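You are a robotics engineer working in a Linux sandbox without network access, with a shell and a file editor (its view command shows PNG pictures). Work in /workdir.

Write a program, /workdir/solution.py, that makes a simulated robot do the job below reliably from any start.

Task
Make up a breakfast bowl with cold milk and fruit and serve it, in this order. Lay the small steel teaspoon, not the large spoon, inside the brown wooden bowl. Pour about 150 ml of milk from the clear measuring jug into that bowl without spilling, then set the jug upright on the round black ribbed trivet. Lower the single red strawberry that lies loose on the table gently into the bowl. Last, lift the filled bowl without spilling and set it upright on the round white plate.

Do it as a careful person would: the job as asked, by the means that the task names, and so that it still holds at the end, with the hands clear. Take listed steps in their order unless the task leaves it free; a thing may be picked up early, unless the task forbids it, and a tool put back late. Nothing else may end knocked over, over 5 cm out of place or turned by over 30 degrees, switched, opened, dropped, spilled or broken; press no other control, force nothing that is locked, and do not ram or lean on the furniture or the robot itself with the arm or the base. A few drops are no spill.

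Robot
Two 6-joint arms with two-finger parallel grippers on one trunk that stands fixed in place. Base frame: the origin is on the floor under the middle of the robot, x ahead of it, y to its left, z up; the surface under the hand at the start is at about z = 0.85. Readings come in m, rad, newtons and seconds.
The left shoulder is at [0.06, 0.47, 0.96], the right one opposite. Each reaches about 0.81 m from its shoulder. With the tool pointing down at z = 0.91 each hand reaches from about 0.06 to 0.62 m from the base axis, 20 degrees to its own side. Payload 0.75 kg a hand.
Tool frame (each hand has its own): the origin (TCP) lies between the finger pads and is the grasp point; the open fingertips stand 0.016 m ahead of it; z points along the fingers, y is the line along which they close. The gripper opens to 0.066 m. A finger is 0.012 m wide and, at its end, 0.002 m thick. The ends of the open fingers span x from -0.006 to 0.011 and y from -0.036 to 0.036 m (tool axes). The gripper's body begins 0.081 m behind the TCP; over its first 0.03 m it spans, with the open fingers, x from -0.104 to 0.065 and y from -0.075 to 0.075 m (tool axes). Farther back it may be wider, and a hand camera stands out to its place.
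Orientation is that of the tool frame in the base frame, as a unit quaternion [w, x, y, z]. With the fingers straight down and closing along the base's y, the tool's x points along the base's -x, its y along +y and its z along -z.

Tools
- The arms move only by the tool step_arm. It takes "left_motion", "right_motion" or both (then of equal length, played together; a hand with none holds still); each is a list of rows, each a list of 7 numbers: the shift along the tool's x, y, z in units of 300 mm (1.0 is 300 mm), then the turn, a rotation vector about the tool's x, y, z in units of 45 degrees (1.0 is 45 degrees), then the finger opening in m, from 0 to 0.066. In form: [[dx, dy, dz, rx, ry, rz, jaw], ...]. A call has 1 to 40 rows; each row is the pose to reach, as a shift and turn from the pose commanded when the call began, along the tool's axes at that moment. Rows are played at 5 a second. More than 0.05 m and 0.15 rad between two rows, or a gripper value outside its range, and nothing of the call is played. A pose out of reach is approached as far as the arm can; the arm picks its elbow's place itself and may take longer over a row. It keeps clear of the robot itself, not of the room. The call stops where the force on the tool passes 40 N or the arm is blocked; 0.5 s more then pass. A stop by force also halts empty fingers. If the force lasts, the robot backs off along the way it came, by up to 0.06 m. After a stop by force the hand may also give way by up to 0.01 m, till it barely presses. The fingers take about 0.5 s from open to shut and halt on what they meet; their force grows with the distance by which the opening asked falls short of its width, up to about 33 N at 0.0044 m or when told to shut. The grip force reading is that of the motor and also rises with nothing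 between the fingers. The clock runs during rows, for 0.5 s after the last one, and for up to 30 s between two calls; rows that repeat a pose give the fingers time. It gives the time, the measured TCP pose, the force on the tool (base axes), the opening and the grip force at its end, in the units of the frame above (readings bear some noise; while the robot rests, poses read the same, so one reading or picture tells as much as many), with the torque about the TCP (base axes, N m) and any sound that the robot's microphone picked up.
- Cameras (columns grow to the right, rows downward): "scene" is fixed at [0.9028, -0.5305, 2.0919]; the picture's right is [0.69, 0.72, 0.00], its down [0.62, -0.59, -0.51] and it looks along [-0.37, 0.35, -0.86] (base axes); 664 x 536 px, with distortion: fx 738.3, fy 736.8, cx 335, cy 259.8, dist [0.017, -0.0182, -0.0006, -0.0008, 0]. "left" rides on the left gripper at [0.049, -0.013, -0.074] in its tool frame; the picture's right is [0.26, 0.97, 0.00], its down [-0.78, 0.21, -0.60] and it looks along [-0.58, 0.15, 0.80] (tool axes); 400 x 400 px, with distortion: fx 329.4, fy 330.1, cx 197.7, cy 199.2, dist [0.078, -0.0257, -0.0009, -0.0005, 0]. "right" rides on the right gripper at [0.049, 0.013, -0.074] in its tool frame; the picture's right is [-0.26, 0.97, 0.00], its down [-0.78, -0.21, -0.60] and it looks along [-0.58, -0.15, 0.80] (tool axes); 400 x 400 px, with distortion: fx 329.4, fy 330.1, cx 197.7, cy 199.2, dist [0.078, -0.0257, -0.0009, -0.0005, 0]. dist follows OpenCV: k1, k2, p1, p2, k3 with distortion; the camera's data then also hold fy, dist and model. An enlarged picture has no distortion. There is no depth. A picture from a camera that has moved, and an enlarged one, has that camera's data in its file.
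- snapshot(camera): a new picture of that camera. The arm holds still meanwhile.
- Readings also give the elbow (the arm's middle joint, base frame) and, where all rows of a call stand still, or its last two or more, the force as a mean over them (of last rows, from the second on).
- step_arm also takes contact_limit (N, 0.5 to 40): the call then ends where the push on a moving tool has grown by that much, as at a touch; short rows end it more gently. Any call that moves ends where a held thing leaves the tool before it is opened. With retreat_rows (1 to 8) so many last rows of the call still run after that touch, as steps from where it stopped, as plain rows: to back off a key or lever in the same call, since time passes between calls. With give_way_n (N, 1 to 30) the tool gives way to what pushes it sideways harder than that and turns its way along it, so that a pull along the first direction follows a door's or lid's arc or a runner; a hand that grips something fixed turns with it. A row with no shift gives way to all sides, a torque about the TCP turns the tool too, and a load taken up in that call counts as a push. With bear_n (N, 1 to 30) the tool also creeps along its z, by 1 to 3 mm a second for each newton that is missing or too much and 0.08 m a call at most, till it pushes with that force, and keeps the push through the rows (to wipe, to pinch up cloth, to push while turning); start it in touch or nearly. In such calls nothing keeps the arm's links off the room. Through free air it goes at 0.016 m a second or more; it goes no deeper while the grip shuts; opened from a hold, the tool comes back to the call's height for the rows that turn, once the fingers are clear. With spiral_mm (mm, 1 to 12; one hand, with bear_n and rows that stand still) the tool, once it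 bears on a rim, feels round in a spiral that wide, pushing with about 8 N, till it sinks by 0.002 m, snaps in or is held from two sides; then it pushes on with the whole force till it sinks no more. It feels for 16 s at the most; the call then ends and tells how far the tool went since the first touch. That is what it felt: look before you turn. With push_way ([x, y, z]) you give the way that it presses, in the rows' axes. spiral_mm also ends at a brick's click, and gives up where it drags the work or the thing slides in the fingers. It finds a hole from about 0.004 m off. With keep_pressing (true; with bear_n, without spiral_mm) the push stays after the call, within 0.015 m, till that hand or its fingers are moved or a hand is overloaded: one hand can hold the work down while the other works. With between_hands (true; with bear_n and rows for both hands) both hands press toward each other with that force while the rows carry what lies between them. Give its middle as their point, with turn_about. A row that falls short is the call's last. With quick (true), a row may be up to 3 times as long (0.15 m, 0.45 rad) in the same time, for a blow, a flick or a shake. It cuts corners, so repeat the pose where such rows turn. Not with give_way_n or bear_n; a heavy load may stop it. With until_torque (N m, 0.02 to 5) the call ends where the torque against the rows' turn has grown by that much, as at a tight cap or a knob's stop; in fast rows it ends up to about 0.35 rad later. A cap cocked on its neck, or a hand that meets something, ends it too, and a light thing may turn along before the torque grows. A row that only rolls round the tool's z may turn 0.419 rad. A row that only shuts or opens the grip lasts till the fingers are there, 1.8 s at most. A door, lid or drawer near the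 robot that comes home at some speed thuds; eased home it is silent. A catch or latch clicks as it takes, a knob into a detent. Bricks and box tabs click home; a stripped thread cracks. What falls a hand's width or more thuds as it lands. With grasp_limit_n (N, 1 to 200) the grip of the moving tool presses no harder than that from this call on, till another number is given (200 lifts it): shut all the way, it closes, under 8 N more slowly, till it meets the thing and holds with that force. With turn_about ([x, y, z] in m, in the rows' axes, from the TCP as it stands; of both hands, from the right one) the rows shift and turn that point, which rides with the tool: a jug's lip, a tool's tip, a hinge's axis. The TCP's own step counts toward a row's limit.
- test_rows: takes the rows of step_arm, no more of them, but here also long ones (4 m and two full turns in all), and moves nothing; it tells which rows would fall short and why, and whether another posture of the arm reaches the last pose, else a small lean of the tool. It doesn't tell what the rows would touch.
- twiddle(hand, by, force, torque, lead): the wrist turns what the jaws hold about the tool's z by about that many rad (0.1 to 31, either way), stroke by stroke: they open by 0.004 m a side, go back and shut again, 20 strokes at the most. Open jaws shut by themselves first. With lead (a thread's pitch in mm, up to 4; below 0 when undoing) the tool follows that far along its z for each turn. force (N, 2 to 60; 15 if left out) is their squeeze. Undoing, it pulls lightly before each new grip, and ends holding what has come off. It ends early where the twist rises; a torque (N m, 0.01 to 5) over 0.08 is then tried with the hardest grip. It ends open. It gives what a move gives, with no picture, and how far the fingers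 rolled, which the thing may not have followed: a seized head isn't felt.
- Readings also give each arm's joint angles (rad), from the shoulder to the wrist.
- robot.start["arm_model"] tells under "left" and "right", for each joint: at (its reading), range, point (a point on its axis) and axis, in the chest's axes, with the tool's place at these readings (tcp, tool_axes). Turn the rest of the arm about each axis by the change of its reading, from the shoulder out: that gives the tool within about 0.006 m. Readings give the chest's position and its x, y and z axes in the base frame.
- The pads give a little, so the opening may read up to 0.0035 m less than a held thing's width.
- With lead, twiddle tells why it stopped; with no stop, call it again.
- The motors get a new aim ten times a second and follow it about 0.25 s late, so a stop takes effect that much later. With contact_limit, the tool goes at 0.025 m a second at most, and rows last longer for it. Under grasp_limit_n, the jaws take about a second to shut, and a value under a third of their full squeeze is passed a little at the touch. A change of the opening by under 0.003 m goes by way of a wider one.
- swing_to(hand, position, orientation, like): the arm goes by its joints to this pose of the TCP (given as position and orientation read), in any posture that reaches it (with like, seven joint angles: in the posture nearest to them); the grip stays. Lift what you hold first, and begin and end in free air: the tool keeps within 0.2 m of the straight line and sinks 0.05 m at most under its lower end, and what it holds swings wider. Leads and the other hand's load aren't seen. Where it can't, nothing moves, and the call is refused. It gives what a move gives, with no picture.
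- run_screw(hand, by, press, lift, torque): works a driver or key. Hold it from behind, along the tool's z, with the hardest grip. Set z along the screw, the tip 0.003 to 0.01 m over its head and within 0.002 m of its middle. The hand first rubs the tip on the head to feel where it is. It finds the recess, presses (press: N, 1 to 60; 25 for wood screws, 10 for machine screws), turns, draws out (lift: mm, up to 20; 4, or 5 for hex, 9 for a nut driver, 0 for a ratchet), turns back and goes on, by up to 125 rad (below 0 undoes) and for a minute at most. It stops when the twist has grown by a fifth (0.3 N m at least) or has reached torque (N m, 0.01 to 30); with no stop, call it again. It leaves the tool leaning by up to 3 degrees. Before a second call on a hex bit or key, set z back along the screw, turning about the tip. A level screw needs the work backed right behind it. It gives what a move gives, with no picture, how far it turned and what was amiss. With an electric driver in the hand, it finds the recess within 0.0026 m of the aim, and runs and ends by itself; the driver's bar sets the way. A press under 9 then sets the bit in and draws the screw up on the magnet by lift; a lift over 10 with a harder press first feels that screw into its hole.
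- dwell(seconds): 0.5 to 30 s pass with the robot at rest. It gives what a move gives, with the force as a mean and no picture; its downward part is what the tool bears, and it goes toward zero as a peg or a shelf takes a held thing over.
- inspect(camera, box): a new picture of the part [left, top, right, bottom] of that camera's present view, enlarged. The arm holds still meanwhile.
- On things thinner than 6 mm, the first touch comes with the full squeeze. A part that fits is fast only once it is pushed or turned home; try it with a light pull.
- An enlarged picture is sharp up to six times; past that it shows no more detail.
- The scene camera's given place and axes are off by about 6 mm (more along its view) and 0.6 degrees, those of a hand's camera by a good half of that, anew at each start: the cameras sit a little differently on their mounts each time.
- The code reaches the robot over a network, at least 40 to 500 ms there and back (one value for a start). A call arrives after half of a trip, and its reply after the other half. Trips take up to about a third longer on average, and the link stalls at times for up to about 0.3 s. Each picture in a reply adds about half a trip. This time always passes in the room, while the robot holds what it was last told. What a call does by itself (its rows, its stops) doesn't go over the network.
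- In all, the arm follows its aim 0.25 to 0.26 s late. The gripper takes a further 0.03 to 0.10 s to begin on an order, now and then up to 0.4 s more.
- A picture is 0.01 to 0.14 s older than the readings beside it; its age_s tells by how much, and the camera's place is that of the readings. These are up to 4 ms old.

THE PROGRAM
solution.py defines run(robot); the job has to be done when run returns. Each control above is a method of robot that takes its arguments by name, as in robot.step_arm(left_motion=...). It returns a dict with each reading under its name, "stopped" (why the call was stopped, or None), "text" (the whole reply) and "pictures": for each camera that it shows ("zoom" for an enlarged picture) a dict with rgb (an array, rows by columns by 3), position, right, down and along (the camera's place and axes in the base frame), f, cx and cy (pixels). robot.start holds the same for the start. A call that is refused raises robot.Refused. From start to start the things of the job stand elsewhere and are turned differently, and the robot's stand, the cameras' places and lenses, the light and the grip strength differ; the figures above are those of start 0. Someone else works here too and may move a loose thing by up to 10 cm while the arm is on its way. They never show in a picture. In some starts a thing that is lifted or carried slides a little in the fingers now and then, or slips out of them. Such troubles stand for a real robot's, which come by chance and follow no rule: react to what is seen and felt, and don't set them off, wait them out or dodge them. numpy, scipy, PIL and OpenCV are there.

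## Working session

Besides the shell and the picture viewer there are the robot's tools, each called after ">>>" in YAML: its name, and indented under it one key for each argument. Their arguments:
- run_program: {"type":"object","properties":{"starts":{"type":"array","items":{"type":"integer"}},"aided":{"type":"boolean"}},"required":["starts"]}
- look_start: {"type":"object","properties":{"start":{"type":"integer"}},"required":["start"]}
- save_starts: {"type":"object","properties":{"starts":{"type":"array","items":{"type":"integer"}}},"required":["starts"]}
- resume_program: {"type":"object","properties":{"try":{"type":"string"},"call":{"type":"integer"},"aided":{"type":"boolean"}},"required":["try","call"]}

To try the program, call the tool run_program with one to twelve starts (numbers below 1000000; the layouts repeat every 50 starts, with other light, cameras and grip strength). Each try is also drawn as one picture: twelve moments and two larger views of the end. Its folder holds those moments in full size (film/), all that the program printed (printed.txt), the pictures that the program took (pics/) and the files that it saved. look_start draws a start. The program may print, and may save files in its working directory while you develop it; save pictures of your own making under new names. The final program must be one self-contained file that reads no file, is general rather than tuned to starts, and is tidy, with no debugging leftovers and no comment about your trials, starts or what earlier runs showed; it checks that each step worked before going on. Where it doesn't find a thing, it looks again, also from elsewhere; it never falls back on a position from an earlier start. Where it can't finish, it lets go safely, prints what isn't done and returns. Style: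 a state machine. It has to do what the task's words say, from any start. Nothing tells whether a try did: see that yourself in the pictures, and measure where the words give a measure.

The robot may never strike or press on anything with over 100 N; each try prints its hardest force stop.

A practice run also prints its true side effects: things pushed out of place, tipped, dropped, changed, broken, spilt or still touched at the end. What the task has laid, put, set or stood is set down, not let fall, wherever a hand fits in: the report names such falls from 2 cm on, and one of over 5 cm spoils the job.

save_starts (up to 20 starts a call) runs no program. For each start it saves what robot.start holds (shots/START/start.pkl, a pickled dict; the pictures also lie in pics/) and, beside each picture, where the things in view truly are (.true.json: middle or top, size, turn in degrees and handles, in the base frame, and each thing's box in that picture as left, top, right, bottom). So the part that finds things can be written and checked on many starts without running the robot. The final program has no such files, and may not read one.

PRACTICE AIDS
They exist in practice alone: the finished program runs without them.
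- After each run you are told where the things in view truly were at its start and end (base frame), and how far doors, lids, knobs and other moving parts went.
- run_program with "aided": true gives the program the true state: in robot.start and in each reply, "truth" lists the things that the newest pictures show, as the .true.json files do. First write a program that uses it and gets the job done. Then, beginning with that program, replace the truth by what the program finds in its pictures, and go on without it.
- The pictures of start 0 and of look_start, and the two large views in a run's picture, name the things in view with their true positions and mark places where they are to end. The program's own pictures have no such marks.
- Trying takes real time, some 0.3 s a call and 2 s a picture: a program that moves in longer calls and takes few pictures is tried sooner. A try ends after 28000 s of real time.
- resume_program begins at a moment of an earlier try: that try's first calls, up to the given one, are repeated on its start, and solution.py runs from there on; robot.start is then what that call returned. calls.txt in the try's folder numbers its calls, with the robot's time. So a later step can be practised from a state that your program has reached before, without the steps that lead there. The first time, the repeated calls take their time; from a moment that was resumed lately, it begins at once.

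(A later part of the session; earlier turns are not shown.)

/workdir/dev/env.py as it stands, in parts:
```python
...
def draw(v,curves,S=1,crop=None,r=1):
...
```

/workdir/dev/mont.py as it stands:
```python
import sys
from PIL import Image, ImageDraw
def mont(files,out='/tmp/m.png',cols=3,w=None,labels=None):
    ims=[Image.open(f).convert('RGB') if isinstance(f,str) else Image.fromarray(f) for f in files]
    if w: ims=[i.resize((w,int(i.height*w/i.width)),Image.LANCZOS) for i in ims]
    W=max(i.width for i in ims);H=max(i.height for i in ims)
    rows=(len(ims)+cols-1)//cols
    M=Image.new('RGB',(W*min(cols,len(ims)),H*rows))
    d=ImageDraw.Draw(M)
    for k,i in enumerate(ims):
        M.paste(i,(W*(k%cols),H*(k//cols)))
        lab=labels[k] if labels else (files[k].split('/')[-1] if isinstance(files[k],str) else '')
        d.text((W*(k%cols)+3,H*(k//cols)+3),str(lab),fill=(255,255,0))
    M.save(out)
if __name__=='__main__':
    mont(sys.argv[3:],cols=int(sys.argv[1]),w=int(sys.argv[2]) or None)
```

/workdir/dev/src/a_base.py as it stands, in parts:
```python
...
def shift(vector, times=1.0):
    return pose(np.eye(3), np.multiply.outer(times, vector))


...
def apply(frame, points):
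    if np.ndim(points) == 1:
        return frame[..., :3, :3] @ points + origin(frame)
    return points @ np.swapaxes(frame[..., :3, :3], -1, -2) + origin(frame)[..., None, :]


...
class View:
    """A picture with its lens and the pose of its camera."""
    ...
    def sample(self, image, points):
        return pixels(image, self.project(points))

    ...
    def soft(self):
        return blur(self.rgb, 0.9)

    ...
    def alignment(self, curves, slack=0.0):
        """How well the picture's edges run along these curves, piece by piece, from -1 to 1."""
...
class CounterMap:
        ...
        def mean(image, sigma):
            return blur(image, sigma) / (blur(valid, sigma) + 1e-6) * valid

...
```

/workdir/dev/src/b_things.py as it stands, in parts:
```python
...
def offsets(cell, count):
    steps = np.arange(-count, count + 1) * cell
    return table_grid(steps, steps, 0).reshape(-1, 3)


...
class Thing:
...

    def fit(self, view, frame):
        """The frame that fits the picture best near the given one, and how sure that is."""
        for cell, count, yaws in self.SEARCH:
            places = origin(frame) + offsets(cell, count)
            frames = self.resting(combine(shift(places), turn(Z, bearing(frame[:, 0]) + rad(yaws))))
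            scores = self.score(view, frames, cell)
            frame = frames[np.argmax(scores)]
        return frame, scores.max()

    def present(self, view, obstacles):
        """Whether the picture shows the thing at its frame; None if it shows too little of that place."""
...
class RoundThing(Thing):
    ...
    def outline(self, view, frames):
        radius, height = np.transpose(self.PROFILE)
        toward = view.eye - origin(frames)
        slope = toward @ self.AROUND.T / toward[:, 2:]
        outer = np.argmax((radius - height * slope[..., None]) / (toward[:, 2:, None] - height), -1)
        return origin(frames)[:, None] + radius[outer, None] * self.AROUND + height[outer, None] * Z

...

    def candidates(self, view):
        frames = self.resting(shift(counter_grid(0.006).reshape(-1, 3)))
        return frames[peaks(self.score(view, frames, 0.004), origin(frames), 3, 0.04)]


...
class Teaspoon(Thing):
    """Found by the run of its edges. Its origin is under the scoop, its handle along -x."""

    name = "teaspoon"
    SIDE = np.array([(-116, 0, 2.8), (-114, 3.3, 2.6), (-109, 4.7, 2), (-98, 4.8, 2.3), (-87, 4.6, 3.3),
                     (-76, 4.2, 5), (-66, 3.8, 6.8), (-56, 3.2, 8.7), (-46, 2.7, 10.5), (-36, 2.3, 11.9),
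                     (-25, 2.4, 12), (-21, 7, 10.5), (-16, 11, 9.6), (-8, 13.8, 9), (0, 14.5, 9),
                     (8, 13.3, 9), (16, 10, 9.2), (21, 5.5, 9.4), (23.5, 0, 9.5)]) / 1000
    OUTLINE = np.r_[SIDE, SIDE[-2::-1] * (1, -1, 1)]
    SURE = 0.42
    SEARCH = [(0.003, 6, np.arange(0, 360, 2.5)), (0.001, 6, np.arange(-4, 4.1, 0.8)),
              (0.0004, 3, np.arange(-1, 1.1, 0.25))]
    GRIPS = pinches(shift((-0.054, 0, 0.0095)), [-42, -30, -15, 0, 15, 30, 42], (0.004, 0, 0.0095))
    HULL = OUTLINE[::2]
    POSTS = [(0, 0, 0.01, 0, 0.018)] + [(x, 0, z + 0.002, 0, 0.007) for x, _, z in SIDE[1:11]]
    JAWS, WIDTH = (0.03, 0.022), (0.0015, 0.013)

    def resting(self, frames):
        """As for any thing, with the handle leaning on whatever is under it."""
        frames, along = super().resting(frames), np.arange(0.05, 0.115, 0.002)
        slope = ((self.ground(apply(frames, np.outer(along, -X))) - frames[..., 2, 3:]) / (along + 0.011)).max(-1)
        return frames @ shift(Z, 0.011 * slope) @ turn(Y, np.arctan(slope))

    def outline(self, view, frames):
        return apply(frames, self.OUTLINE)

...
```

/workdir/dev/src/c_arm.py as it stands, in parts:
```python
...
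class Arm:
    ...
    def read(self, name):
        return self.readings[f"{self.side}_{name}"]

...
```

```bash
cd /workdir; cat dev/src/e_job.py; cat dev/src/z_dev.py; cat dev/build.sh; cat dev/env.py
```

```text
# ---------------------------------------------------------------- the job

class State(Enum):
    SURVEY = "look over the counter"
    CHECK_SPOON = "see where the teaspoon is"
    TAKE_SPOON = "pick up the teaspoon"
    LAY_SPOON = "lay the teaspoon in the bowl"
    CHECK_JUG = "see where the jug is"
    TAKE_JUG = "pick up the jug"
    POUR = "pour the milk"
    STAND_JUG = "set the jug on the trivet"
    CHECK_BERRY = "see where the strawberry is"
    TAKE_BERRY = "pick up the strawberry"
    LOWER_BERRY = "lower the strawberry into the bowl"
    CHECK_BOWL = "see where the bowl is"
    TAKE_BOWL = "lift the bowl"
    SERVE = "set the bowl on the plate"
    DONE = "done"


class Breakfast:
    """The state machine. Each state's method does its step and returns the next state.

    The work on a thing begins and ends in its CHECK state, which alone leads on to the next
    thing. After trouble, a state is tried again if the thing is still held; else its CHECK is.
    """

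    PORTION = 150
    VISITS = 9

    def __init__(self, robot):
        self.robot = robot
        readings = dict(robot.start)
        self.arms = [Arm(robot, side, readings) for side in ("left", "right")]
        self.plate, self.trivet = bases = Plate(), Trivet()
        self.bowl, self.jug = Bowl(*bases), Jug(*bases)
        self.berry, self.spoon = Strawberry(*bases, self.bowl), Teaspoon(*bases, self.bowl)
        self.things = self.plate, self.trivet, self.bowl, self.jug, self.berry, self.spoon
        self.planner = Planner(self.arms, self.things)
        self.overview = View(robot.start["pictures"]["scene"])
        self.poured = 0

    def run(self):
        state = checkpoint = State.SURVEY
        visits = Counter()
        while state is not State.DONE:
            LOG('==', state.name, self.arm.readings['time'], 'cpu', _time.process_time(), 'wall', _time.time() - _t0)  #DEV
            visits[state] += 1
            if visits[state] > self.VISITS:
                return self.give_up(state)
            if state.name.startswith("CHECK"):
                checkpoint = state
            try:
                state = getattr(self, state.name.lower())()
            except (Trouble, self.robot.Refused) as trouble:
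                print(f"While trying to {state.value}: {trouble}.")
                LOG('TROUBLE', trouble); self.zoom(origin(self.arm.tool), 0.2); LOG('   picture', len(_kept) - 1)  #DEV
                if not self.arm.load:
                    state = checkpoint
        print(f"Breakfast is served, with about {self.poured:.0f} ml of milk.")

    def give_up(self, state):
        for step in (self.put_back, self.clear):
            try:
                step()
            except (Trouble, self.robot.Refused) as trouble:
                print(f"While giving up: {trouble}.")
        states = list(State)
        print("Not done: " + "; ".join(left.value for left in states[states.index(state):-1]) + ".")

    # -- the states

    def survey(self):
        first = [(arm.mounted(self.robot.snapshot(camera=arm.side)["pictures"][arm.side]), arm.q, arm.read_tool)
                 for arm in self.arms]
        self.clear()
        tiles = table_grid([0.36, 0.72], [-0.34, 0, 0.36]).reshape(-1, 3)
        counter = CounterMap([self.zoom(place, 0.24) for place in tiles])
        for arm, sighting in zip(self.arms, first):
            arm.counter = counter
            arm.learn(*sighting)
        return State.CHECK_SPOON

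    def check_spoon(self):
        self.clear()
        self.find(self.bowl, self.spoon)
        return State.CHECK_JUG if self.spoon.lies_on(self.bowl, 0.05) else State.TAKE_SPOON

    def take_spoon(self):
        self.take(self.spoon, self.spoon_stage())
        return State.LAY_SPOON

    def lay_spoon(self):
        self.arm.move(self.bring(self.bowl, self.spoon_stage)[-1] @ self.arm.grip, 0.002, 0.05)
        self.let_go()
        return State.CHECK_SPOON

    def check_jug(self):
        self.clear()
        self.find(self.jug)
        return State.CHECK_BERRY if self.jug.lies_on(self.trivet, 0.03) and not self.thirsty else State.TAKE_JUG

    def take_jug(self):
        self.find(self.trivet)
        self.take(self.jug, *[self.pouring_stage()] * self.thirsty, self.trivet_stage())
        return State.POUR

    def pour(self):
        if not self.thirsty:
            return State.STAND_JUG
        frames = self.bring(self.bowl, self.pouring_stage, self.trivet_stage)
        spot = frames[0] @ inverse(tipped(0))
        try:
            self.look_from_above(self.idle_arm, self.bowl.place, self.planner.swept(self.arm, frames))
            self.tip(spot, 0, 50, 0.09)
            self.arm.move(spot @ tipped(50) @ self.arm.grip)
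            angle = 50
            for limit in (73, 77, 81):
                if self.thirsty:
                    angle = self.dose(spot, angle, limit)
            self.tip(spot, 50, 0, 0.09)
        except Trouble:
            if self.arm.load:
                self.tip(spot, np.degrees(np.arccos(self.arm.carried[2, 2])), 0, 0.12)
            raise
        finally:
            self.travel(self.idle_arm, self.idle_arm.parked)
        if self.thirsty:
            raise Trouble("too little milk came")
        return State.STAND_JUG

    def stand_jug(self):
        self.set_down(self.bring(self.trivet, self.trivet_stage)[-1])
        self.let_go()
        return State.CHECK_JUG

    def check_berry(self):
        self.clear()
        self.find(self.bowl, self.berry)
        return State.CHECK_BOWL if self.berry.lies_on(self.bowl, 0.05) else State.TAKE_BERRY

    def take_berry(self):
        self.take(self.berry, self.berry_stage())
        return State.LOWER_BERRY

    def lower_berry(self):
        self.arm.move(self.bring(self.bowl, self.berry_stage)[-1] @ self.arm.grip, 0.002, 0.04)
        self.let_go()
        return State.CHECK_BERRY

    def check_bowl(self):
        self.clear()
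        self.find(self.bowl)
        return State.DONE if self.bowl.lies_on(self.plate, 0.02) else State.TAKE_BOWL

    def take_bowl(self):
        self.find(self.plate)
        self.take(self.bowl, self.plate_stage())
        return State.SERVE

    def serve(self):
        self.set_down(self.bring(self.plate, self.plate_stage)[-1])
        self.let_go()
        return State.CHECK_BOWL

    # -- where things are to go

    def spoon_stage(self):
        """Scoop on the bowl's floor and handle on its rim, not end on to the scene camera."""
        leaning = shift((0.0135, 0, 0.02)) @ turn(Y, rad(27))
        headings = ALL_ROUND[ALL_ROUND[:, :3, 0] @ heading(bearing(self.bowl.place - self.overview.eye)) < 0.8]
        frames = combine(shift(self.bowl.place), headings, leaning, turn(X, rad([0, -15, 15])))
        return descents(frames, 0.075), self.bowl

    def pouring_stage(self):
        return combine(shift(self.bowl.place), ALL_ROUND)[:, None] @ tipped(np.arange(0, 80, 13)), None

    def trivet_stage(self):
        return descents(self.jug.resting(shift(self.trivet.place) @ ALL_ROUND), 0.03), self.trivet

    def berry_stage(self):
        """Dipping into the milk, beside the spoon."""
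        places = 0.021 * heading(bearing(self.spoon.frame[:3, 0]) + rad([-110, -75, 75, 110])) + 0.035 * Z
        frames = combine(shift(self.bowl.place + places), ALL_ROUND[::2], turn(X, rad([0, -15, 15, -30, 30])),
                         shift((-0.005, 0, -0.015)))
        return descents(frames, 0.075), self.bowl

    def plate_stage(self):
        return descents(self.bowl.resting(shift(self.plate.place) @ ALL_ROUND), 0.035), self.plate

    # -- seeing

    @property
    def idle_arm(self):
        return self.arms[self.arm is self.arms[0]]

    @property
    def clouds(self):
        return [cloud for arm in self.arms for cloud in arm.clouds()]

    def zoom(self, place, radius=0.15):
        """An enlarged picture of the scene around that place."""
        middle, half = self.overview.project(place + 0.03 * Z), radius / self.overview.footprint(place)
        size = np.array(self.overview.rgb.shape[1::-1])
        box = np.r_[np.clip(middle - half, 0, size - 60), np.clip(middle + half, 60, size)]
        reply = self.robot.inspect(camera="scene", box=box.astype(int).tolist())
        KEEP('zoom', View(reply["pictures"]["zoom"]), reply, self.arm.carried if self.arm.load else None)  #DEV
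        return View(reply["pictures"]["zoom"])

    def spot(self, thing, view, enlarge):
        """Seeks the thing where it was last, then all over the picture; True if it is found."""
        def guesses():
            if thing.frame is not None:
                yield thing.frame
            yield from thing.candidates(view)
            yield from (base.frame for base in thing.bases[::-1] if base.frame is not None)

        best, found = thing.SURE, None
        for guess in guesses():
            close = self.zoom(origin(guess)) if enlarge else view
            frame, sure = thing.fit(close, guess)
            if sure > 0.5 * thing.SURE and apart(origin(frame), origin(guess)) > 0.012:
                frame, sure = thing.fit(close, frame)
            LOG('   fit', thing.name, 'scene' if enlarge else 'hand', sure, origin(frame), FMT(gap(guess, frame)), TRUE(thing, frame))  #DEV
            if sure > best:
                best, found = sure, frame
            if best > 1.25 * thing.SURE:
                break
        if found is not None:
            thing.put(found)
        return found is not None

    def glance(self, *wanted):
        """Brings the things up to date from the scene camera; returns the wanted ones not seen."""
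        view, missing = View(self.robot.snapshot(camera="scene")["pictures"]["scene"]), []
        for thing in self.things:
            if thing in (self.plate, self.trivet) and {self.bowl, self.jug} & set(thing.contents):
                continue
            if thing in wanted:
                if not self.spot(thing, view, True):
                    missing.append(thing)
            elif thing is not self.arm.load and not thing.lies_on(self.bowl):
                if thing.frame is None or thing.present(view, self.clouds) is False:
                    self.spot(thing, view, True)
        return missing

    def look_from_above(self, arm, place, shunned=None):
        posture = self.planner.vantage(arm, place, shunned)
        if posture is not None:
            self.travel(arm, posture)
        return arm.look()

    def find(self, *wanted):
        """Finds these things, with the hand cameras where the scene camera does not show them."""
        for thing in self.glance(*wanted):
            places = [thing.place] if thing.frame is not None else []
            places += list(table_grid([0.33, 0.55], [-0.01, 0.24, -0.26]).reshape(-1, 3))
            for place in places:
                arm = self.idle_arm if self.arm.load else self.arms[int(place[1] < 0)]
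                found = self.spot(thing, self.look_from_above(arm, place), False)
                self.travel(arm, arm.parked)
                if found:
                    break
            else:
                raise Trouble(f"the {thing.name} is not to be seen")

    def gone(self, thing):
        """Whether the scene camera, or else the hand's, shows that the thing has left its place."""
        hand = self.arm.look()
        present = thing.present(self.zoom(thing.place), self.clouds)
        LOG('   gone?', TRUE(thing, thing.frame), present, thing.present(hand, self.clouds))  #DEV
        return (thing.present(hand, self.clouds) if present is None else present) is False

    # -- pouring

    @property
    def thirsty(self):
        return bool(self.poured < self.PORTION - 13)

    def tip(self, spot, start, end, speed):
        angles = np.linspace(start, end, 2 + int(abs(end - start) / 4))[1:]
        return self.arm.follow(spot @ tipped(angles) @ self.arm.grip, speed)

    def dose(self, spot, angle, limit):
        """Tips the jug on step by step, and back while the last of the portion is still on its way."""
        self.measure_milk()
        enough = self.poured + 0.83 * (self.PORTION - self.poured)
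        self.tip(spot, 50, angle, 0.05)
        while self.poured < enough and angle < limit:
            step = np.interp(self.poured, [0, 15, 80, 110], [2.5, 1.8, 1.4, 0.8])
            self.tip(spot, angle, angle + step, 0.05)
            angle += step
            self.measure_milk()
            LOG('   pour', angle, 'ml', self.poured, 't', self.arm.readings['time'], TRUE(self.jug, self.arm.carried))  #DEV
        if not self.tip(spot, angle, 50, 0.15):
            raise Trouble("the arm is held up")
        self.arm.note(self.robot.dwell(seconds=3))
        self.measure_milk()
        LOG('   settled', self.poured)  #DEV
        return angle

    def measure_milk(self):
        """Reads the amount in the bowl off the milk's edge, seen by two cameras."""
        levels, scores = np.arange(0.009, 0.05, 0.0002), []
        for view in (self.zoom(self.bowl.place, 0.1), self.idle_arm.look()):
            frame, sure = self.bowl.fit(view, self.bowl.frame)
            if sure > 0.6 * self.bowl.SURE and apart(origin(frame), self.bowl.place) < 0.02:
                scores.append(self.bowl.milk_scores(view, origin(frame), levels))
                LOG('      milk', sure, FMT(gap(self.bowl.frame, frame)), scores[-1].max(), levels[scores[-1].argmax()])  #DEV
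        if not scores:
            raise Trouble("the bowl is no longer under the spout")
        if np.sum(scores, 0).max() > 0.2 + 0.05 * len(scores):
            self.poured = self.bowl.millilitres(levels[np.sum(scores, 0).argmax()])
            self.jug.fill(Jug.FULL - self.poured)

    # -- handling

    def travel(self, arm, goal):
        """Takes the empty hand to a posture, over whatever is in between."""
        for _ in range(4):
            if np.abs(arm.q - goal).max() < 0.08:
                return
            up, across, down = self.planner.transit(arm, goal)
            if np.abs(across[:, 4]).min() > 0.15:
                arm.play(np.r_[up, across, down])
            elif arm.play(up) and arm.swing(across[-1]):
                arm.play(down)
        raise Trouble("the arm is held up")

    def clear(self):
        """Backs the hands off along their fingers, takes them out of the way and opens them."""
        for arm in self.arms:
            if arm.jaw < OPEN:
                arm.back_off(arm.tool, APPROACH)
            self.travel(arm, arm.parked)
            if arm.jaw < OPEN:
                arm.set_jaw(OPEN)

    def take(self, thing, *stages):
        """Grips the thing in a way that suits the stages to come, and lifts it."""
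        if not self.arm.load:
            cost, arm, grip, posture = self.planner.take(thing, stages)
            if arm is None:
                raise Trouble(f"there is no way to hold the {thing.name} that will do")
            LOG('   plan', cost, arm.side, 'lean', np.degrees(np.arccos(-grip[2, 2])), 'cam up', grip[2, 0], posture)  #DEV
            self.arm = arm
            self.travel(arm, posture)
            arm.look()
            arm.set_jaw(thing.JAWS[0])
            for short, within, speed in ((APPROACH - 0.01, 0.004, 0.08), (0.03, 0.002, 0.06), (0, 0.0015, 0.04)):
                arm.move(thing.frame @ grip @ shift(Z, -short), within, speed)
                if self.gone(thing):
                    raise Trouble(f"the {thing.name} is no longer where it was")
            LOG('   at grasp', FMT(gap(thing.frame @ grip, arm.tool)))  #DEV
            arm.grasp(thing, grip)
        self.arm.move(shift(Z, LIFT) @ thing.frame @ self.arm.grip, 0.005, 0.04)
        self.zoom(thing.place); LOG('   lifted', TRUE(thing, self.arm.carried), self.arm.read('opening'))  #DEV

    def bring(self, target, *stages):
        """Carries the held thing to the start of the first stage, wherever its target now is."""
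        arm, thing = self.arm, self.arm.load
        self.glance()
        cost, frames, way = self.planner.deliver(arm, thing, arm.grip, arm.q, arm.carried, [stage() for stage in stages])
        if not np.isfinite(cost):
            self.put_back()
            raise Trouble(f"the {thing.name} has to be held in another way")
        LOG('   carry', cost, 'height', (arm.kin.forward(way) @ inverse(arm.grip))[:, 2, 3].max() - TABLE + arm.error.at(arm.q)[2])  #DEV
        if not arm.play(way, thing.SPEED):
            raise Trouble("the arm is held up")
        arm.move(frames[0] @ arm.grip, 0.006, thing.SPEED)
        self.zoom(origin(self.arm.carried)); LOG('   brought', TRUE(self.arm.load, self.arm.carried), self.arm.read('opening'))  #DEV
        if self.gone(target):
            before = target.place
            self.find(target)
            if apart(target.place, before) > 0.006:
                raise Trouble(f"the {target.name} has moved")
        return frames

    def set_down(self, frame):
        """Lowers the held thing until what is under it keeps the hand from sinking."""
        arm, unmet = self.arm, 0
        goal = frame @ arm.grip
        arm.move(shift(Z, 0.02) @ goal, 0.003, 0.04)
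        for _ in range(16):
            height = origin(arm.tool)[2]
            arm.follow((shift(Z, height - 0.004 - goal[2, 3]) @ goal)[None], 0.03)
            unmet = max(0, unmet + 0.003 - height + origin(arm.tool)[2])
            LOG('      down', FMT(gap(goal, arm.tool)), unmet, arm.read('contact_force'))  #DEV
            if unmet > 0.008:
                break
        self.zoom(origin(frame)); LOG('   set down', TRUE(arm.load, arm.carried))  #DEV

    def put_back(self):
        """Sets the held thing down where it was taken, or else where it is."""
        arm, thing = self.arm, self.arm.load
        if thing:
            way, cost = self.planner.carry(arm, thing, arm.grip, arm.q, arm.carried, shift(Z, LIFT) @ thing.frame)
            if np.isfinite(cost):
                arm.play(way, thing.SPEED)
            self.set_down(thing.resting(arm.carried))
            self.let_go()

    def let_go(self):
        if self.arm.load:
            _t, _tool = self.arm.load, self.arm.tool  #DEV
            self.arm.release()
            self.zoom(_t.place); LOG('   opened', FMT(gap(_tool, self.arm.tool)), TRUE(_t, _tool @ inverse(self.arm.grip)))  #DEV


def run(robot):
    try:  #DEV
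        Breakfast(robot).run()  #DEV
    finally:  #DEV
        DUMP()  #DEV
    return  #DEV
    Breakfast(robot).run()
import pickle as _pk, time as _time  #DEV
np.set_printoptions(suppress=True, linewidth=200, precision=3, legacy='1.25')  #DEV
VERBOSE = True  #DEV
def FMT(t): return '[%.1f %.1f %.1f | %.1f %.1f %.1f]' % (*(t[:3] * 1000), *np.degrees(t[3:]))  #DEV
_logf = None  #DEV
def LOG(*a):  #DEV
    global _logf  #DEV
    if _logf is None: _logf = open('log.txt', 'w')  #DEV
    print(*[round(float(x), 4) if isinstance(x, (float, np.floating)) else x for x in a], file=_logf, flush=True)  #DEV
_kept, _true = [], {}  #DEV
def KEEP(kind, view, reply, tool=None):  #DEV
    for t in reply.get('truth', []):  #DEV
        if 'centre' in t: _true[t['name']] = t  #DEV
    _kept.append(dict(kind=kind, jpg=cv2.imencode('.png', view.rgb.astype(np.uint8))[1], pose=view.pose, focal=view.focal, centre=view.centre, dist=view.dist, truth=dict(_true), tool=tool))  #DEV
def TRUE(thing, frame):  #DEV
    t = _true.get({'jug': 'measuring jug', 'plate': 'side plate'}.get(thing.name, thing.name))  #DEV
    if not t: return '#%d' % (len(_kept) - 1)  #DEV
    c = apply(frame, np.array({'jug': (.0145, 0, .0725), 'wooden bowl': (0, 0, .0315), 'teaspoon': (-.046, 0, .007), 'strawberry': (0, 0, .013), 'plate': (0, 0, .01), 'trivet': (0, 0, .009)}[thing.name]))  #DEV
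    return '#%d true-est [%.0f %.0f %.0f] yaw %.0f tilt %s/%.1f' % (len(_kept) - 1, *((t['centre'] - c) * 1000), np.degrees(wrap(rad(t['yaw']) - bearing(frame[:3, 0]))), t['tilt'], np.degrees(np.arccos(min(1, frame[2, 2]))))  #DEV
def DUMP(): _pk.dump(_kept, open('views.pkl', 'wb'))  #DEV
def wrap(angle): return (angle + np.pi) % (2 * np.pi) - np.pi  #DEV
_t0 = _time.time()  #DEV
cd /workdir; if [ "$1" = final ]; then cat dev/src/[a-y]*.py | grep -v '#DEV' > solution.py; else cat dev/src/*.py > solution.py; fi; python3 -c "import ast;ast.parse(open('solution.py').read())"; python3 -m pyflakes solution.py 2>/dev/null; wc -l solution.py
import sys,pickle,time,json,glob; sys.path.insert(0,'/workdir/dev')
for _f in sorted(glob.glob('/workdir/dev/src/*.py')): exec(compile(open(_f).read(),_f,'exec'))
from mont import mont
from lib0 import shot,truth
S12=[0,1,2,3,5,6,7,10,15,29,31,36]
exec(open('/workdir/dev/fixtable.py').readline())
def zooms(s,fix=True):
    d=pickle.load(open(f'/workdir/runs/006_start{s}/zooms.pkl','rb')); sc=View(d['start']['pictures']['scene'])
    cam=nudge(sc.pose,np.array(FIX[float(sc.eye[0])])) if fix else sc.pose
    return sc.placed(cam),{k:View(v).placed(cam) for k,v in d['zoom'].items()}
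def tframe(t,z=TABLE):
    F=shift(np.r_[t['centre'][:2],z])@turn(Z,rad(t['yaw']))
    return F@shift(X,{'measuring jug':-.0145,'teaspoon':.046}.get(t['name'],0))
def draw(v,curves,S=1,crop=None,r=1):
    im=cv2.resize(v.rgb.astype(np.uint8),None,fx=S,fy=S,interpolation=cv2.INTER_CUBIC); U=[]
    for P,col in curves:
        uv=(v.project(np.reshape(P,(-1,3)))+.5)*S-.5; U.append(uv)
        for u in uv: cv2.circle(im,tuple(int(x) for x in np.clip(np.round(u),-9999,9999)),r,col,-1)
    if crop is not None:
        U=np.concatenate(U); c=(U.min(0)+U.max(0))/2; h=int((U.max(0)-U.min(0)).max()/2+crop); h=min(h,600)
        im=cv2.getRectSubPix(im,(2*h,2*h),(float(c[0]),float(c[1])))
    return im
def LOG(*a): print(*a)
def views(run):
    out=[]
    for d in pickle.load(open(glob.glob(f'/workdir/runs/{run}/views.pkl')[0],'rb')):
        v=View.__new__(View); v.rgb=cv2.imdecode(d.pop('jpg'),1).astype(np.float32); v.__dict__.update(d); out.append(v)
    return out
```

```bash
cd /workdir; cat dev/t_spoon.py; echo ------; cat dev/mk_spoon.py; echo ------; cat dev/t_plan.py; echo -----; cat dev/t_find.py; ls runs | tail -30; df -h /workdir | tail -1; cp -r dev/src dev/old/v12
```

```text
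exec(open('/workdir/dev/env.py').read())
import warnings,itertools; warnings.simplefilter('ignore')
from scipy.optimize import minimize
D=sum([pickle.load(open(f,'rb')) for f in sorted(glob.glob('/workdir/dev/spoon_*.pkl'))],[]); sp=Teaspoon(); R=[]; K=[]
for run,i,y,q,f,d in D:
    v=View.__new__(View); v.__dict__.update(d); v.rgb=v.rgb.astype(np.float32)
    if min(v.rgb.shape[:2])<20 or (y and run[:3]=='011'): continue
    a=v.alignment(sp.outline(v,f[None]))[0]; l,r=a[:18],a[:17:-1]; both=(l+r)/2
    side=np.mean([v.alignment(apply(f,sp.OUTLINE+s*Y)[None]).mean() for s in (-.024,-.018,.018,.024)])
    along=np.mean([v.alignment(apply(f,sp.OUTLINE+s*X)[None]).mean() for s in (-.03,.03)])
    sc=v.sample(v.bright,apply(f,offsets(.002,5)*(1.4,.9,1)+.006*Z)); sg=v.sample(v.soft.min(2),apply(f,offsets(.002,5)*(1.4,.9,1)+.006*Z))
    sl=np.nanmean(v.sample(v.slants,apply(f,offsets(.003,6)*(1.3,1,1)+.006*Z)),0)
    R.append((y,q,both[2:10].mean(),both[10:].mean(),both[[0,10,16,17]].mean(),side,along,np.nanstd(sc),np.nanmax(sg)/255,np.nanstd(sg)/100,norm(sl),np.minimum(l,r).mean())); K.append((run,i,v,f))
N='q handle scoop cross side along std max stdlin coher pairmin'.split()
A=np.nan_to_num(np.array(R,float)); y=A[:,0]*2-1; F=A[:,1:]; w=np.where(y>0,5,1); res=[]
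for n in (2,3,4):
  res=[]
  for c in itertools.combinations(range(len(N)),n):
    M=np.c_[F[:,c],np.ones(len(F))]; o=minimize(lambda x:(w*np.logaddexp(0,-y*(M@x))).sum()+.01*(x[:-1]**2).sum(),np.zeros(n+1)); s=M@o.x
    res.append((round(o.fun,1),[N[i] for i in c],o.x.round(1),s[y>0].min().round(1),s[y<0].max().round(1),s))
  res.sort(key=lambda r:r[0])
  for r in res[:4]: print(r[:5])
s=res[0][5]; idx=list(np.argsort(np.where(y>0,s,99))[:5])+list(np.argsort(np.where(y<0,-s,99))[:10])
mont([draw(K[i][2],[(sp.outline(None,K[i][3]),(0,255,0))],S=2,crop=30,r=2) for i in idx],cols=5,w=280,labels=['%s %d %.1f'%(K[i][0][-3:],K[i][1],s[i]) for i in idx])
print(N); print(F[idx].round(2))
------
exec(open('/workdir/dev/env.py').read())
import re,os
rng=np.random.default_rng(0); out=[]
def crop(v,f):
    c=v.project(apply(f,-.046*X)).astype(int); h=int(.11/v.footprint(origin(f))); lo=np.maximum(c-h,0); w=View.__new__(View)
    w.rgb=v.rgb[lo[1]:max(c[1]+h,lo[1]+30),lo[0]:max(c[0]+h,lo[0]+30)].astype(np.uint8); w.pose=v.pose; w.focal=v.focal; w.centre=v.centre-lo; w.dist=v.dist
    return w.__dict__
for run in sys.argv[2:]:
    V=views(run); L=open(f'runs/{run}/log.txt').read().split('== POUR')[0]
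    def first(n): return shift(np.array(re.search(r'fit %s scene \S+ \[([^\]]*)\]'%n,L).group(1).split(),float))
    pl,tr=Plate(),Trivet(); bo=Bowl(); pl.frame,tr.frame=first('plate'),first('trivet'); sp=Teaspoon(pl,tr,bo); bo.frame=first('wooden bowl'); seen=[]
    for i in range(6):
        for k in range(9):
            v=V[i]; g=table_grid([0.36, 0.72], [-0.34, 0, 0.36]).reshape(-1, 3)[i]+rng.uniform(-.18,.18,3)*(1,1,0)
            if k<2 and i in(2,5): g=(tr.place if i==5 else origin(first('jug')))+rng.uniform(-.07,.07,3)*(1,1,0)
            if g[0]>.85: continue
            f,q=sp.fit(v,shift(g))
            if q>.2: f,q=sp.fit(v,f)
            if q>.25 and apart(apply(f,-.046*X),np.array(V[5].truth['teaspoon']['centre']))>.09: out.append((run,i,0,q,f,crop(v,f)))
    for m in re.finditer(r'fit (teaspoon|wooden bowl) scene (\S+) \[([^\]]*)\].*#(\d+) true-est \[([^\]]*)\] yaw (\S+)',L):
        p=np.array(m[3].split(),float); v=V[int(m[4])]; e=np.array(m[5].split(),float)
        if m[1]!='teaspoon':
            if float(m[2])>.4: bo.frame=shift(p)
            continue
        if any(apart(p,s)<.004 for s in seen): continue
        seen.append(p); f,q=sp.fit(v,shift(p)); out.append((run,int(m[4]),int(norm(e)<50 and abs(float(m[6]))<12),q,f,crop(v,f)))
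if sys.argv[1]=='a':
  for s in S12:
    sc,Zs=zooms(s); v=Zs['teaspoon']; f,q=Teaspoon().fit(v,tframe(truth(s)['teaspoon'])); out.append((f'z{s}',0,1,q,f,crop(v,f)))
pickle.dump(out,open(f'/workdir/dev/spoon_{sys.argv[1]}.pkl','wb'))
------
exec(open('/workdir/dev/env.py').read())
class Fake: pass
def world(s):
    r=Fake(); r.start=shot(s); T=truth(s); B=Breakfast(r)
    for a in B.arms: setq(a,a.parked)
    for n,t in zip(('side plate','trivet','wooden bowl','measuring jug','strawberry','teaspoon'),B.things): t.frame=tframe(T[n])
    return B
def setq(a,q):
    F=a.kin.forward(q); a.readings.update({a.side+'_joint angles':a.kin.reading(q),a.side+'_position':origin(F),a.side+'_orientation':np.roll(Rotation.from_matrix(F[:3,:3]).as_quat(),1)})
def go(B,thing,stages,out):
    P=B.planner; t0=time.time(); c,arm,G,q=P.take(thing,stages)
    if arm is None: out.append(f'{thing.name} NONE'); thing.put(thing.resting(stages[-1][0][0,-1])); return
    q=arm.solve(shift(Z,LIFT)@thing.frame@G,np.sign(q[4])); start=shift(Z,LIFT)@thing.frame; b=int(np.sign(q[4])); t1=time.time()-t0; h=[]
    for k,(st,su) in enumerate(stages):
        e,fr,way=P.deliver(arm,thing,G,q,start,stages[k:]); q=way[-1]; start=fr[0]; h.append(int(1000*((arm.kin.forward(way)@inverse(G))[:,2,3].max()-TABLE)))
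        if su is None:
            setq(arm,q); w=B.arms[arm is B.arms[0]]; spot=fr[0]@inverse(tipped(0)); arm.load,arm.grip=thing,G; v=P.vantage(w,B.bowl.place,P.swept(arm,fr)); setq(w,v); d=9; el=np.degrees(np.arcsin(unit(apply(w.tool,np.array([.049,0,-.074]))-B.bowl.place)[2]))
            def pts(a): return np.r_[apply(a.tool,a.hand(.06)),P.limbs(a.tool,a.kin.chain(a.q)[1])]
            for f in fr:
                setq(arm,arm.solve(f@G,b)); d=min(d,norm(np.r_[pts(arm),apply(f,thing.HULL)][:,None]-pts(w),axis=-1).min())
            h.append('w%d el%d sh%.1f'%(d*1000,el,B.overview.shows(B.bowl.place+ring(.057,.028),arm.clouds()[:-1]+w.clouds()))); arm.load=None; setq(arm,arm.parked); setq(w,w.parked)
    out.append('%s %s%d c%.1f lean%d h%s %.0fs'%(thing.name[:3],arm.side[0],b,c,np.degrees(np.arccos(-G[2,2]))+.1,str(h).replace("'",''),t1)); thing.put(thing.resting(fr[-1]))
if __name__=='__main__':
  which=sys.argv[2] if len(sys.argv)>2 else 'sjbw'
  for s in eval(sys.argv[1]):
    B=world(s); out=[]
    go(B,B.spoon,[B.spoon_stage()],out)
    if 'j' in which: go(B,B.jug,[B.pouring_stage(),B.trivet_stage()],out)
    else: B.jug.put(B.jug.resting(B.trivet.frame))
    if 'b' in which: go(B,B.berry,[B.berry_stage()],out)
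    if 'w' in which: go(B,B.bowl,[B.plate_stage()],out)
    print(s,' | '.join(out),flush=True)
-----
exec(open('/workdir/dev/env.py').read())
K={'teaspoon':Teaspoon,'wooden bowl':Bowl,'measuring jug':Jug,'trivet':Trivet,'strawberry':Strawberry,'side plate':Plate}
names=[n for n in K if len(sys.argv)<3 or sys.argv[2] in n]
if sys.argv[1]=='fit':
  ZZ={s:zooms(s) for s in S12}
  for n in names:
    out=[];t0=time.time()
    for s in S12:
        sc,Zs=ZZ[s]; F=tframe(truth(s)[n]); th=K[n]()
        G,q=th.fit(Zs[n],nudge(F,np.array([.005,-.004,0,0,0,.06]))); e=gap(F,G); e[:3]=e[:3]@F[:3,:3]
        bad=max(th.fit(Zs[n],nudge(F,np.r_[.06*heading(a),0,0,.06]))[1] for a in np.arange(4)*1.57+.4)
        out.append('%d: %.1f %.1f %.0f q%.2f/%.2f'%(s,e[0]*1e3,e[1]*1e3,np.degrees(e[5]),q,bad))
    print(n,'%.2fs'%((time.time()-t0)/60),' | '.join(out))
else:
  for n in names:
    out=[];t0=time.time()
    for s in range(50):
        v=View(shot(s)['pictures']['scene']); F=tframe(truth(s)[n]); C=K[n]().candidates(v)
        ok=[i for i,c in enumerate(C) if apart(*[apply(x,getattr(K[n],'SCOOP',0*X)) for x in (c,F)])<.045]
        if not ok or ok[0]: out.append((s,ok))
    print(n,'%.2fs'%((time.time()-t0)/50),out)
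006_start10
006_start15
006_start2
006_start29
006_start3
006_start31
006_start36
006_start5
006_start6
006_start7
007_start1
007_start10
007_start5
008_start13
009_start1
010_start31
011_start2
011_start5
012_start101
012_start106
012_start111
012_start115
012_start117
012_start125
012_start127
012_start129
012_start130
012_start138
012_start141
012_start144
/dev/vda        252G  3.3G   78G   5% /
```

```bash
cd /workdir; grep -v "step " runs/012_start127/log.txt | cut -c1-200 | head -90
```

```text
== SURVEY 0.0 cpu 0.6103 wall 0.098
   left look 183 err [14.5 -0.4 -5.1 | 4.5 -1.9 1.1] new [14.5 -0.4 -5.1 | 4.5 -1.9 1.1] sd [2.4 2.4 2.4 | 0.1 0.1 0.0]
   right look 141 err [7.9 1.8 -2.5 | 1.0 -1.4 -2.6] new [7.9 1.8 -2.5 | 1.0 -1.4 -2.6] sd [2.2 2.2 2.2 | 0.1 0.1 0.0]
== CHECK_SPOON 10.0 cpu 3.5746 wall 31.2409
   fit plate scene 0.8294 [ 0.442 -0.305  0.85 ] [2.0 3.3 0.0 | 0.0 0.0 0.0] #6 true-est [-8 1 0] yaw -94 tilt 0/0.0
   fit trivet scene 0.5926 [0.664 0.196 0.85 ] [-4.3 0.3 0.0 | 0.0 0.0 0.0] #7
   fit wooden bowl scene 0.7673 [ 0.458 -0.033  0.85 ] [-0.3 -0.7 0.0 | 0.0 0.0 0.0] #8 true-est [-8 3 1] yaw -90 tilt 0/0.0
   fit jug scene 0.6448 [0.361 0.29  0.85 ] [-1.0 4.0 0.0 | 0.0 0.0 80.3] #9 true-est [-5 6 -0] yaw -1 tilt 0/0.0
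   fit strawberry scene 0.5272 [ 0.301 -0.125  0.85 ] [-1.0 3.0 0.0 | -0.0 -0.0 -157.5] #10 true-est [-7 2 0] yaw -4 tilt 21/0.0
   fit teaspoon scene 0.7104 [0.252 0.042 0.85 ] [1.0 9.4 0.0 | 0.0 0.0 136.1] #11 true-est [-7 3 0] yaw -1 tilt 0/0.0
== TAKE_SPOON 10.0 cpu 6.0558 wall 50.408
   plan 0.3877 right lean 0.0 cam up -0.0 [ 1.137  0.646  1.003  0.006  1.52  -1.28 ]
   right look 178 err [3.9 2.6 -1.2 | 1.4 -2.5 -2.3] new [-5.7 -0.3 0.9 | 0.2 -1.5 -0.0] sd [1.1 0.7 0.9 | 0.3 0.7 0.1]
   right look 122 err [4.0 2.2 -2.0 | 1.8 -2.3 -2.4] new [-1.0 -0.6 -1.0 | 0.5 -0.7 -0.0] sd [1.3 0.9 1.0 | 0.6 0.8 0.2]
   present teaspoon 536 share 0.8294 score 0.5599 ratio 0.6751
   present teaspoon 400 share 0.7297 score 0.44 ratio 0.6029
   gone? #14 true-est [-7 3 0] yaw -1 tilt 0/0.0 True True
   right look 83 err [3.1 1.5 -1.1 | 2.1 -3.1 -2.7] new [-1.7 -1.2 0.2 | 0.7 -1.2 -0.4] sd [1.1 0.8 0.9 | 0.7 1.0 0.3]
   present teaspoon 536 share 0.6216 score 0.4477 ratio 0.7202
   present teaspoon 400 share 0.7568 score 0.4433 ratio 0.5858
   gone? #16 true-est [-7 3 0] yaw -1 tilt 0/0.0 True True
   right look: no match
   present teaspoon 536 share 0.4324 score 0.3665 ratio 0.8475
   present teaspoon 400 share 0.7838 score 0.4867 ratio 0.621
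   gone? #18 true-est [-7 3 0] yaw -1 tilt 0/0.0 None True
   present teaspoon 400 share 0.7838 score 0.4867 ratio 0.621
   at grasp [-0.5 -0.4 -1.1 | 0.0 0.4 -0.4]
   width 0.0055 33.0
   lifted #19 true-est [-7 3 -0] yaw -1 tilt 1/0.4 0.0055
== LAY_SPOON 47.4 cpu 8.3568 wall 104.9544
   present plate 536 share 1.0 score 0.868 ratio 0.868
   present trivet 536 share 1.0 score 0.7124 ratio 0.7124
   present wooden bowl 536 share 1.0 score 0.0452 ratio 0.0452
   fit wooden bowl scene 0.0527 [ 0.481 -0.04   0.85 ] [23.4 -7.6 0.0 | 0.0 0.0 0.0] #20 true-est [26 23 1] yaw -88 tilt 0/0.0
   fit wooden bowl scene 0.774 [ 0.514 -0.019  0.85 ] [2.0 0.7 0.0 | 0.0 0.0 0.0] #21 true-est [-7 2 1] yaw -88 tilt 0/0.0
   present jug 536 share 1.0 score 0.7346 ratio 0.7346
   present strawberry 536 share 1.0 score 0.4022 ratio 0.4022
   carry 1.4629 height 0.096
   brought #22 true-est [-8 7 1] yaw -1 tilt 31/31.1 0.0055
   right look 178 err [3.9 1.3 0.3 | 2.2 -0.8 -2.3] new [-2.7 2.5 -0.9 | 0.6 0.0 0.2] sd [1.8 1.9 1.4 | 0.7 0.5 0.1]
   present wooden bowl 536 share 0.7 score 0.6221 ratio 0.8887
   present wooden bowl 400 share 0.575 score 0.3546 ratio 0.6166
   gone? #24 true-est [-7 2 1] yaw -88 tilt 0/0.0 True True
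   opened [-5.8 -9.5 4.5 | -0.7 0.8 -0.2] #25 true-est [-6 3 -4] yaw -2 tilt 32/30.8
== CHECK_SPOON 70.6 cpu 9.6029 wall 154.804
   present plate 536 share 1.0 score 0.8542 ratio 0.8542
   present trivet 536 share 1.0 score 0.7131 ratio 0.7131
   fit wooden bowl scene 0.7541 [ 0.514 -0.019  0.85 ] [0.0 0.0 0.0 | 0.0 0.0 0.0] #26 true-est [-7 2 1] yaw -88 tilt 0/0.0
   present jug 536 share 1.0 score 0.7233 ratio 0.7233
   present strawberry 536 share 1.0 score 0.4241 ratio 0.4241
   fit teaspoon scene 0.6629 [ 0.511 -0.03   0.864] [-3.6 2.0 0.1 | 0.6 -0.0 -1.9] #27 true-est [-5 3 0] yaw -0 tilt 32/30.9
== CHECK_JUG 80.8 cpu 10.2695 wall 172.3085
   present plate 536 share 1.0 score 0.8536 ratio 0.8536
   present trivet 536 share 1.0 score 0.713 ratio 0.713
   present wooden bowl 536 share 1.0 score 0.7963 ratio 0.7963
   fit jug scene 0.6444 [0.361 0.29  0.85 ] [0.0 0.0 0.0 | 0.0 0.0 0.0] #28 true-est [-5 6 -0] yaw -1 tilt 0/0.0
   present strawberry 536 share 1.0 score 0.428 ratio 0.428
== TAKE_JUG 80.8 cpu 10.5212 wall 176.0805
   present plate 536 share 1.0 score 0.854 ratio 0.854
   fit trivet scene 0.6146 [0.664 0.196 0.85 ] [0.0 -0.3 0.0 | 0.0 0.0 0.0] #29 true-est [-5 4 0] yaw -24 tilt 0/0.0
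   present wooden bowl 536 share 1.0 score 0.7957 ratio 0.7957
   present jug 536 share 1.0 score 0.7234 ratio 0.7234
   present strawberry 536 share 1.0 score 0.4248 ratio 0.4248
TROUBLE there is no way to hold the jug that will do
   picture 30
== CHECK_JUG 80.8 cpu 10.7041 wall 181.6297
   present plate 536 share 1.0 score 0.8541 ratio 0.8541
   present trivet 536 share 1.0 score 0.7125 ratio 0.7125
   present wooden bowl 536 share 1.0 score 0.7955 ratio 0.7955
   fit jug scene 0.6429 [0.361 0.29  0.85 ] [0.0 0.0 0.0 | 0.0 0.0 0.0] #31 true-est [-5 6 -0] yaw -1 tilt 0/0.0
   present strawberry 536 share 1.0 score 0.4251 ratio 0.4251
== TAKE_JUG 80.8 cpu 10.9516 wall 185.4774
   present plate 536 share 1.0 score 0.854 ratio 0.854
   fit trivet scene 0.5925 [0.664 0.196 0.85 ] [0.0 0.3 0.0 | 0.0 0.0 0.0] #32 true-est [-5 4 0] yaw -24 tilt 0/0.0
   present wooden bowl 536 share 1.0 score 0.7957 ratio 0.7957
   present jug 536 share 1.0 score 0.7234 ratio 0.7234
   present strawberry 536 share 1.0 score 0.4267 ratio 0.4267
TROUBLE there is no way to hold the jug that will do
   picture 33
== CHECK_JUG 80.8 cpu 11.1413 wall 190.844
   present plate 536 share 1.0 score 0.8535 ratio 0.8535
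   present trivet 536 share 1.0 score 0.7125 ratio 0.7125
   present wooden bowl 536 share 1.0 score 0.7959 ratio 0.7959
   fit jug scene 0.6444 [0.361 0.29  0.85 ] [0.0 0.0 0.0 | 0.0 0.0 0.0] #34 true-est [-5 6 -0] yaw -1 tilt 0/0.0
   present strawberry 536 share 1.0 score 0.426 ratio 0.426
== TAKE_JUG 80.8 cpu 11.395 wall 194.6443
   present plate 536 share 1.0 score 0.8542 ratio 0.8542
   fit trivet scene 0.6134 [0.664 0.196 0.85 ] [0.0 -0.3 0.0 | 0.0 0.0 0.0] #35 true-est [-5 4 0] yaw -24 tilt 0/0.0
   present wooden bowl 536 share 1.0 score 0.7952 ratio 0.7952
   present jug 536 share 1.0 score 0.7256 ratio 0.7256
```

```bash
cd /workdir; python3 - <<'E'
import re
p='dev/src/b_things.py'; s=open(p).read()
s=s.replace('''    OUTLINE = np.r_[SIDE, SIDE[-2::-1] * (1, -1, 1)]
''','''    OUTLINE = np.r_[SIDE, SIDE[-2::-1] * (1, -1, 1)]
    CROSSWISE = [0, 10, 16, 17, 18, 19, 25, 35]
    SCOOP = offsets(0.002, 5) * (1.4, 0.9, 1) + 0.006 * Z
''')
s=s.replace('''(along + 0.011)).max(-1)
        return frames @ shift(Z, 0.011 * slope)''','''(along + 0.011)).max(-1)
        slope = np.minimum(slope, 0.75)
        return frames @ shift(Z, 0.011 * slope)''')
s=s.replace('''    def candidates(self, view):
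        """Frames whose scoop''','''    def fit(self, view, frame):
        """Unlike ribs and long edges, a spoon has crosswise edges and a glint, and nothing runs beside it."""
        frame, score = super().fit(view, frame)
        crosswise = view.alignment(apply(frame, self.OUTLINE))[self.CROSSWISE].mean()
        beside = view.alignment(apply(frame @ shift(Y, [-0.024, -0.018, 0.018, 0.024]), self.OUTLINE)).mean()
        glint = np.nan_to_num(view.sample(view.soft.min(2), apply(frame, self.SCOOP))).max() / 255
        return frame, 0.4 * (score + 0.7 * crosswise - 0.8 * beside + 0.5 * glint)

    def candidates(self, view):
        """Frames whose scoop''')
open(p,'w').write(s)
E
cat > dev/t_spoon2.py <<'E'
exec(open('/workdir/dev/env.py').read())
import warnings; warnings.simplefilter('ignore')
D=sum([pickle.load(open(f,'rb')) for f in sorted(glob.glob('/workdir/dev/spoon_*.pkl'))],[]); R=[]
class T(Thing):
    def fit(self,v,f): return f,self.q
class S(Teaspoon,T): pass
sp=S()
for run,i,y,q,f,d in D:
    v=View.__new__(View); v.__dict__.update(d); v.rgb=v.rgb.astype(np.float32)
    if min(v.rgb.shape[:2])<20 or (y and run[:3]=='011'): continue
    sp.q=q; R.append((y,sp.fit(v,f)[1],f[2,3]>.855))
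R=np.array(R,float)
print('true table',np.sort(R[(R[:,0]==1)&(R[:,2]==0),1]).round(2)); print('true bowl',np.sort(R[(R[:,0]==1)&(R[:,2]==1),1]).round(2)); print('false',np.sort(R[R[:,0]==0,1])[::-1][:20].round(2),(R[:,0]==0).sum())
E
python3 dev/t_spoon2.py; grep -h "present strawberry 400" -A1 runs/012_*/log.txt | grep gone | wc -l
```

```text
true table [0.46 0.48 0.5  0.5  0.51 0.52 0.52 0.53 0.53 0.54 0.54 0.55 0.55 0.56 0.57 0.58 0.58 0.58 0.59 0.6  0.62 0.62 0.62 0.63 0.63 0.64]
true bowl [0.46 0.47 0.48 0.49 0.51 0.54 0.55 0.57 0.58 0.59 0.62 0.66]
false [0.44 0.44 0.44 0.43 0.43 0.42 0.42 0.41 0.41 0.41 0.4  0.4  0.4  0.4  0.38 0.38 0.38 0.38 0.38 0.38] 412
49
```

```bash
cd /workdir; cat >> dev/t_spoon2.py <<'E'
K=[x for x in D if not(min(x[5]['rgb'].shape[:2])<20 or (x[2] and x[0][:3]=='011'))]
def V(d):
    v=View.__new__(View); v.__dict__.update(d); v.rgb=v.rgb.astype(np.float32); return v
idx=list(np.argsort(np.where(R[:,0]>0,R[:,1],99))[:6])+list(np.argsort(np.where(R[:,0]==0,-R[:,1],99))[:18])
mont([draw(V(K[i][5]),[(sp.outline(None,K[i][4]),(0,255,0))],S=2,crop=30,r=2) for i in idx],cols=6,w=230,labels=['%s %d %.2f'%(K[i][0][-3:],K[i][1],R[i,1]) for i in idx])
E
python3 dev/t_spoon2.py >/dev/null
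```

```text
(no output)
```

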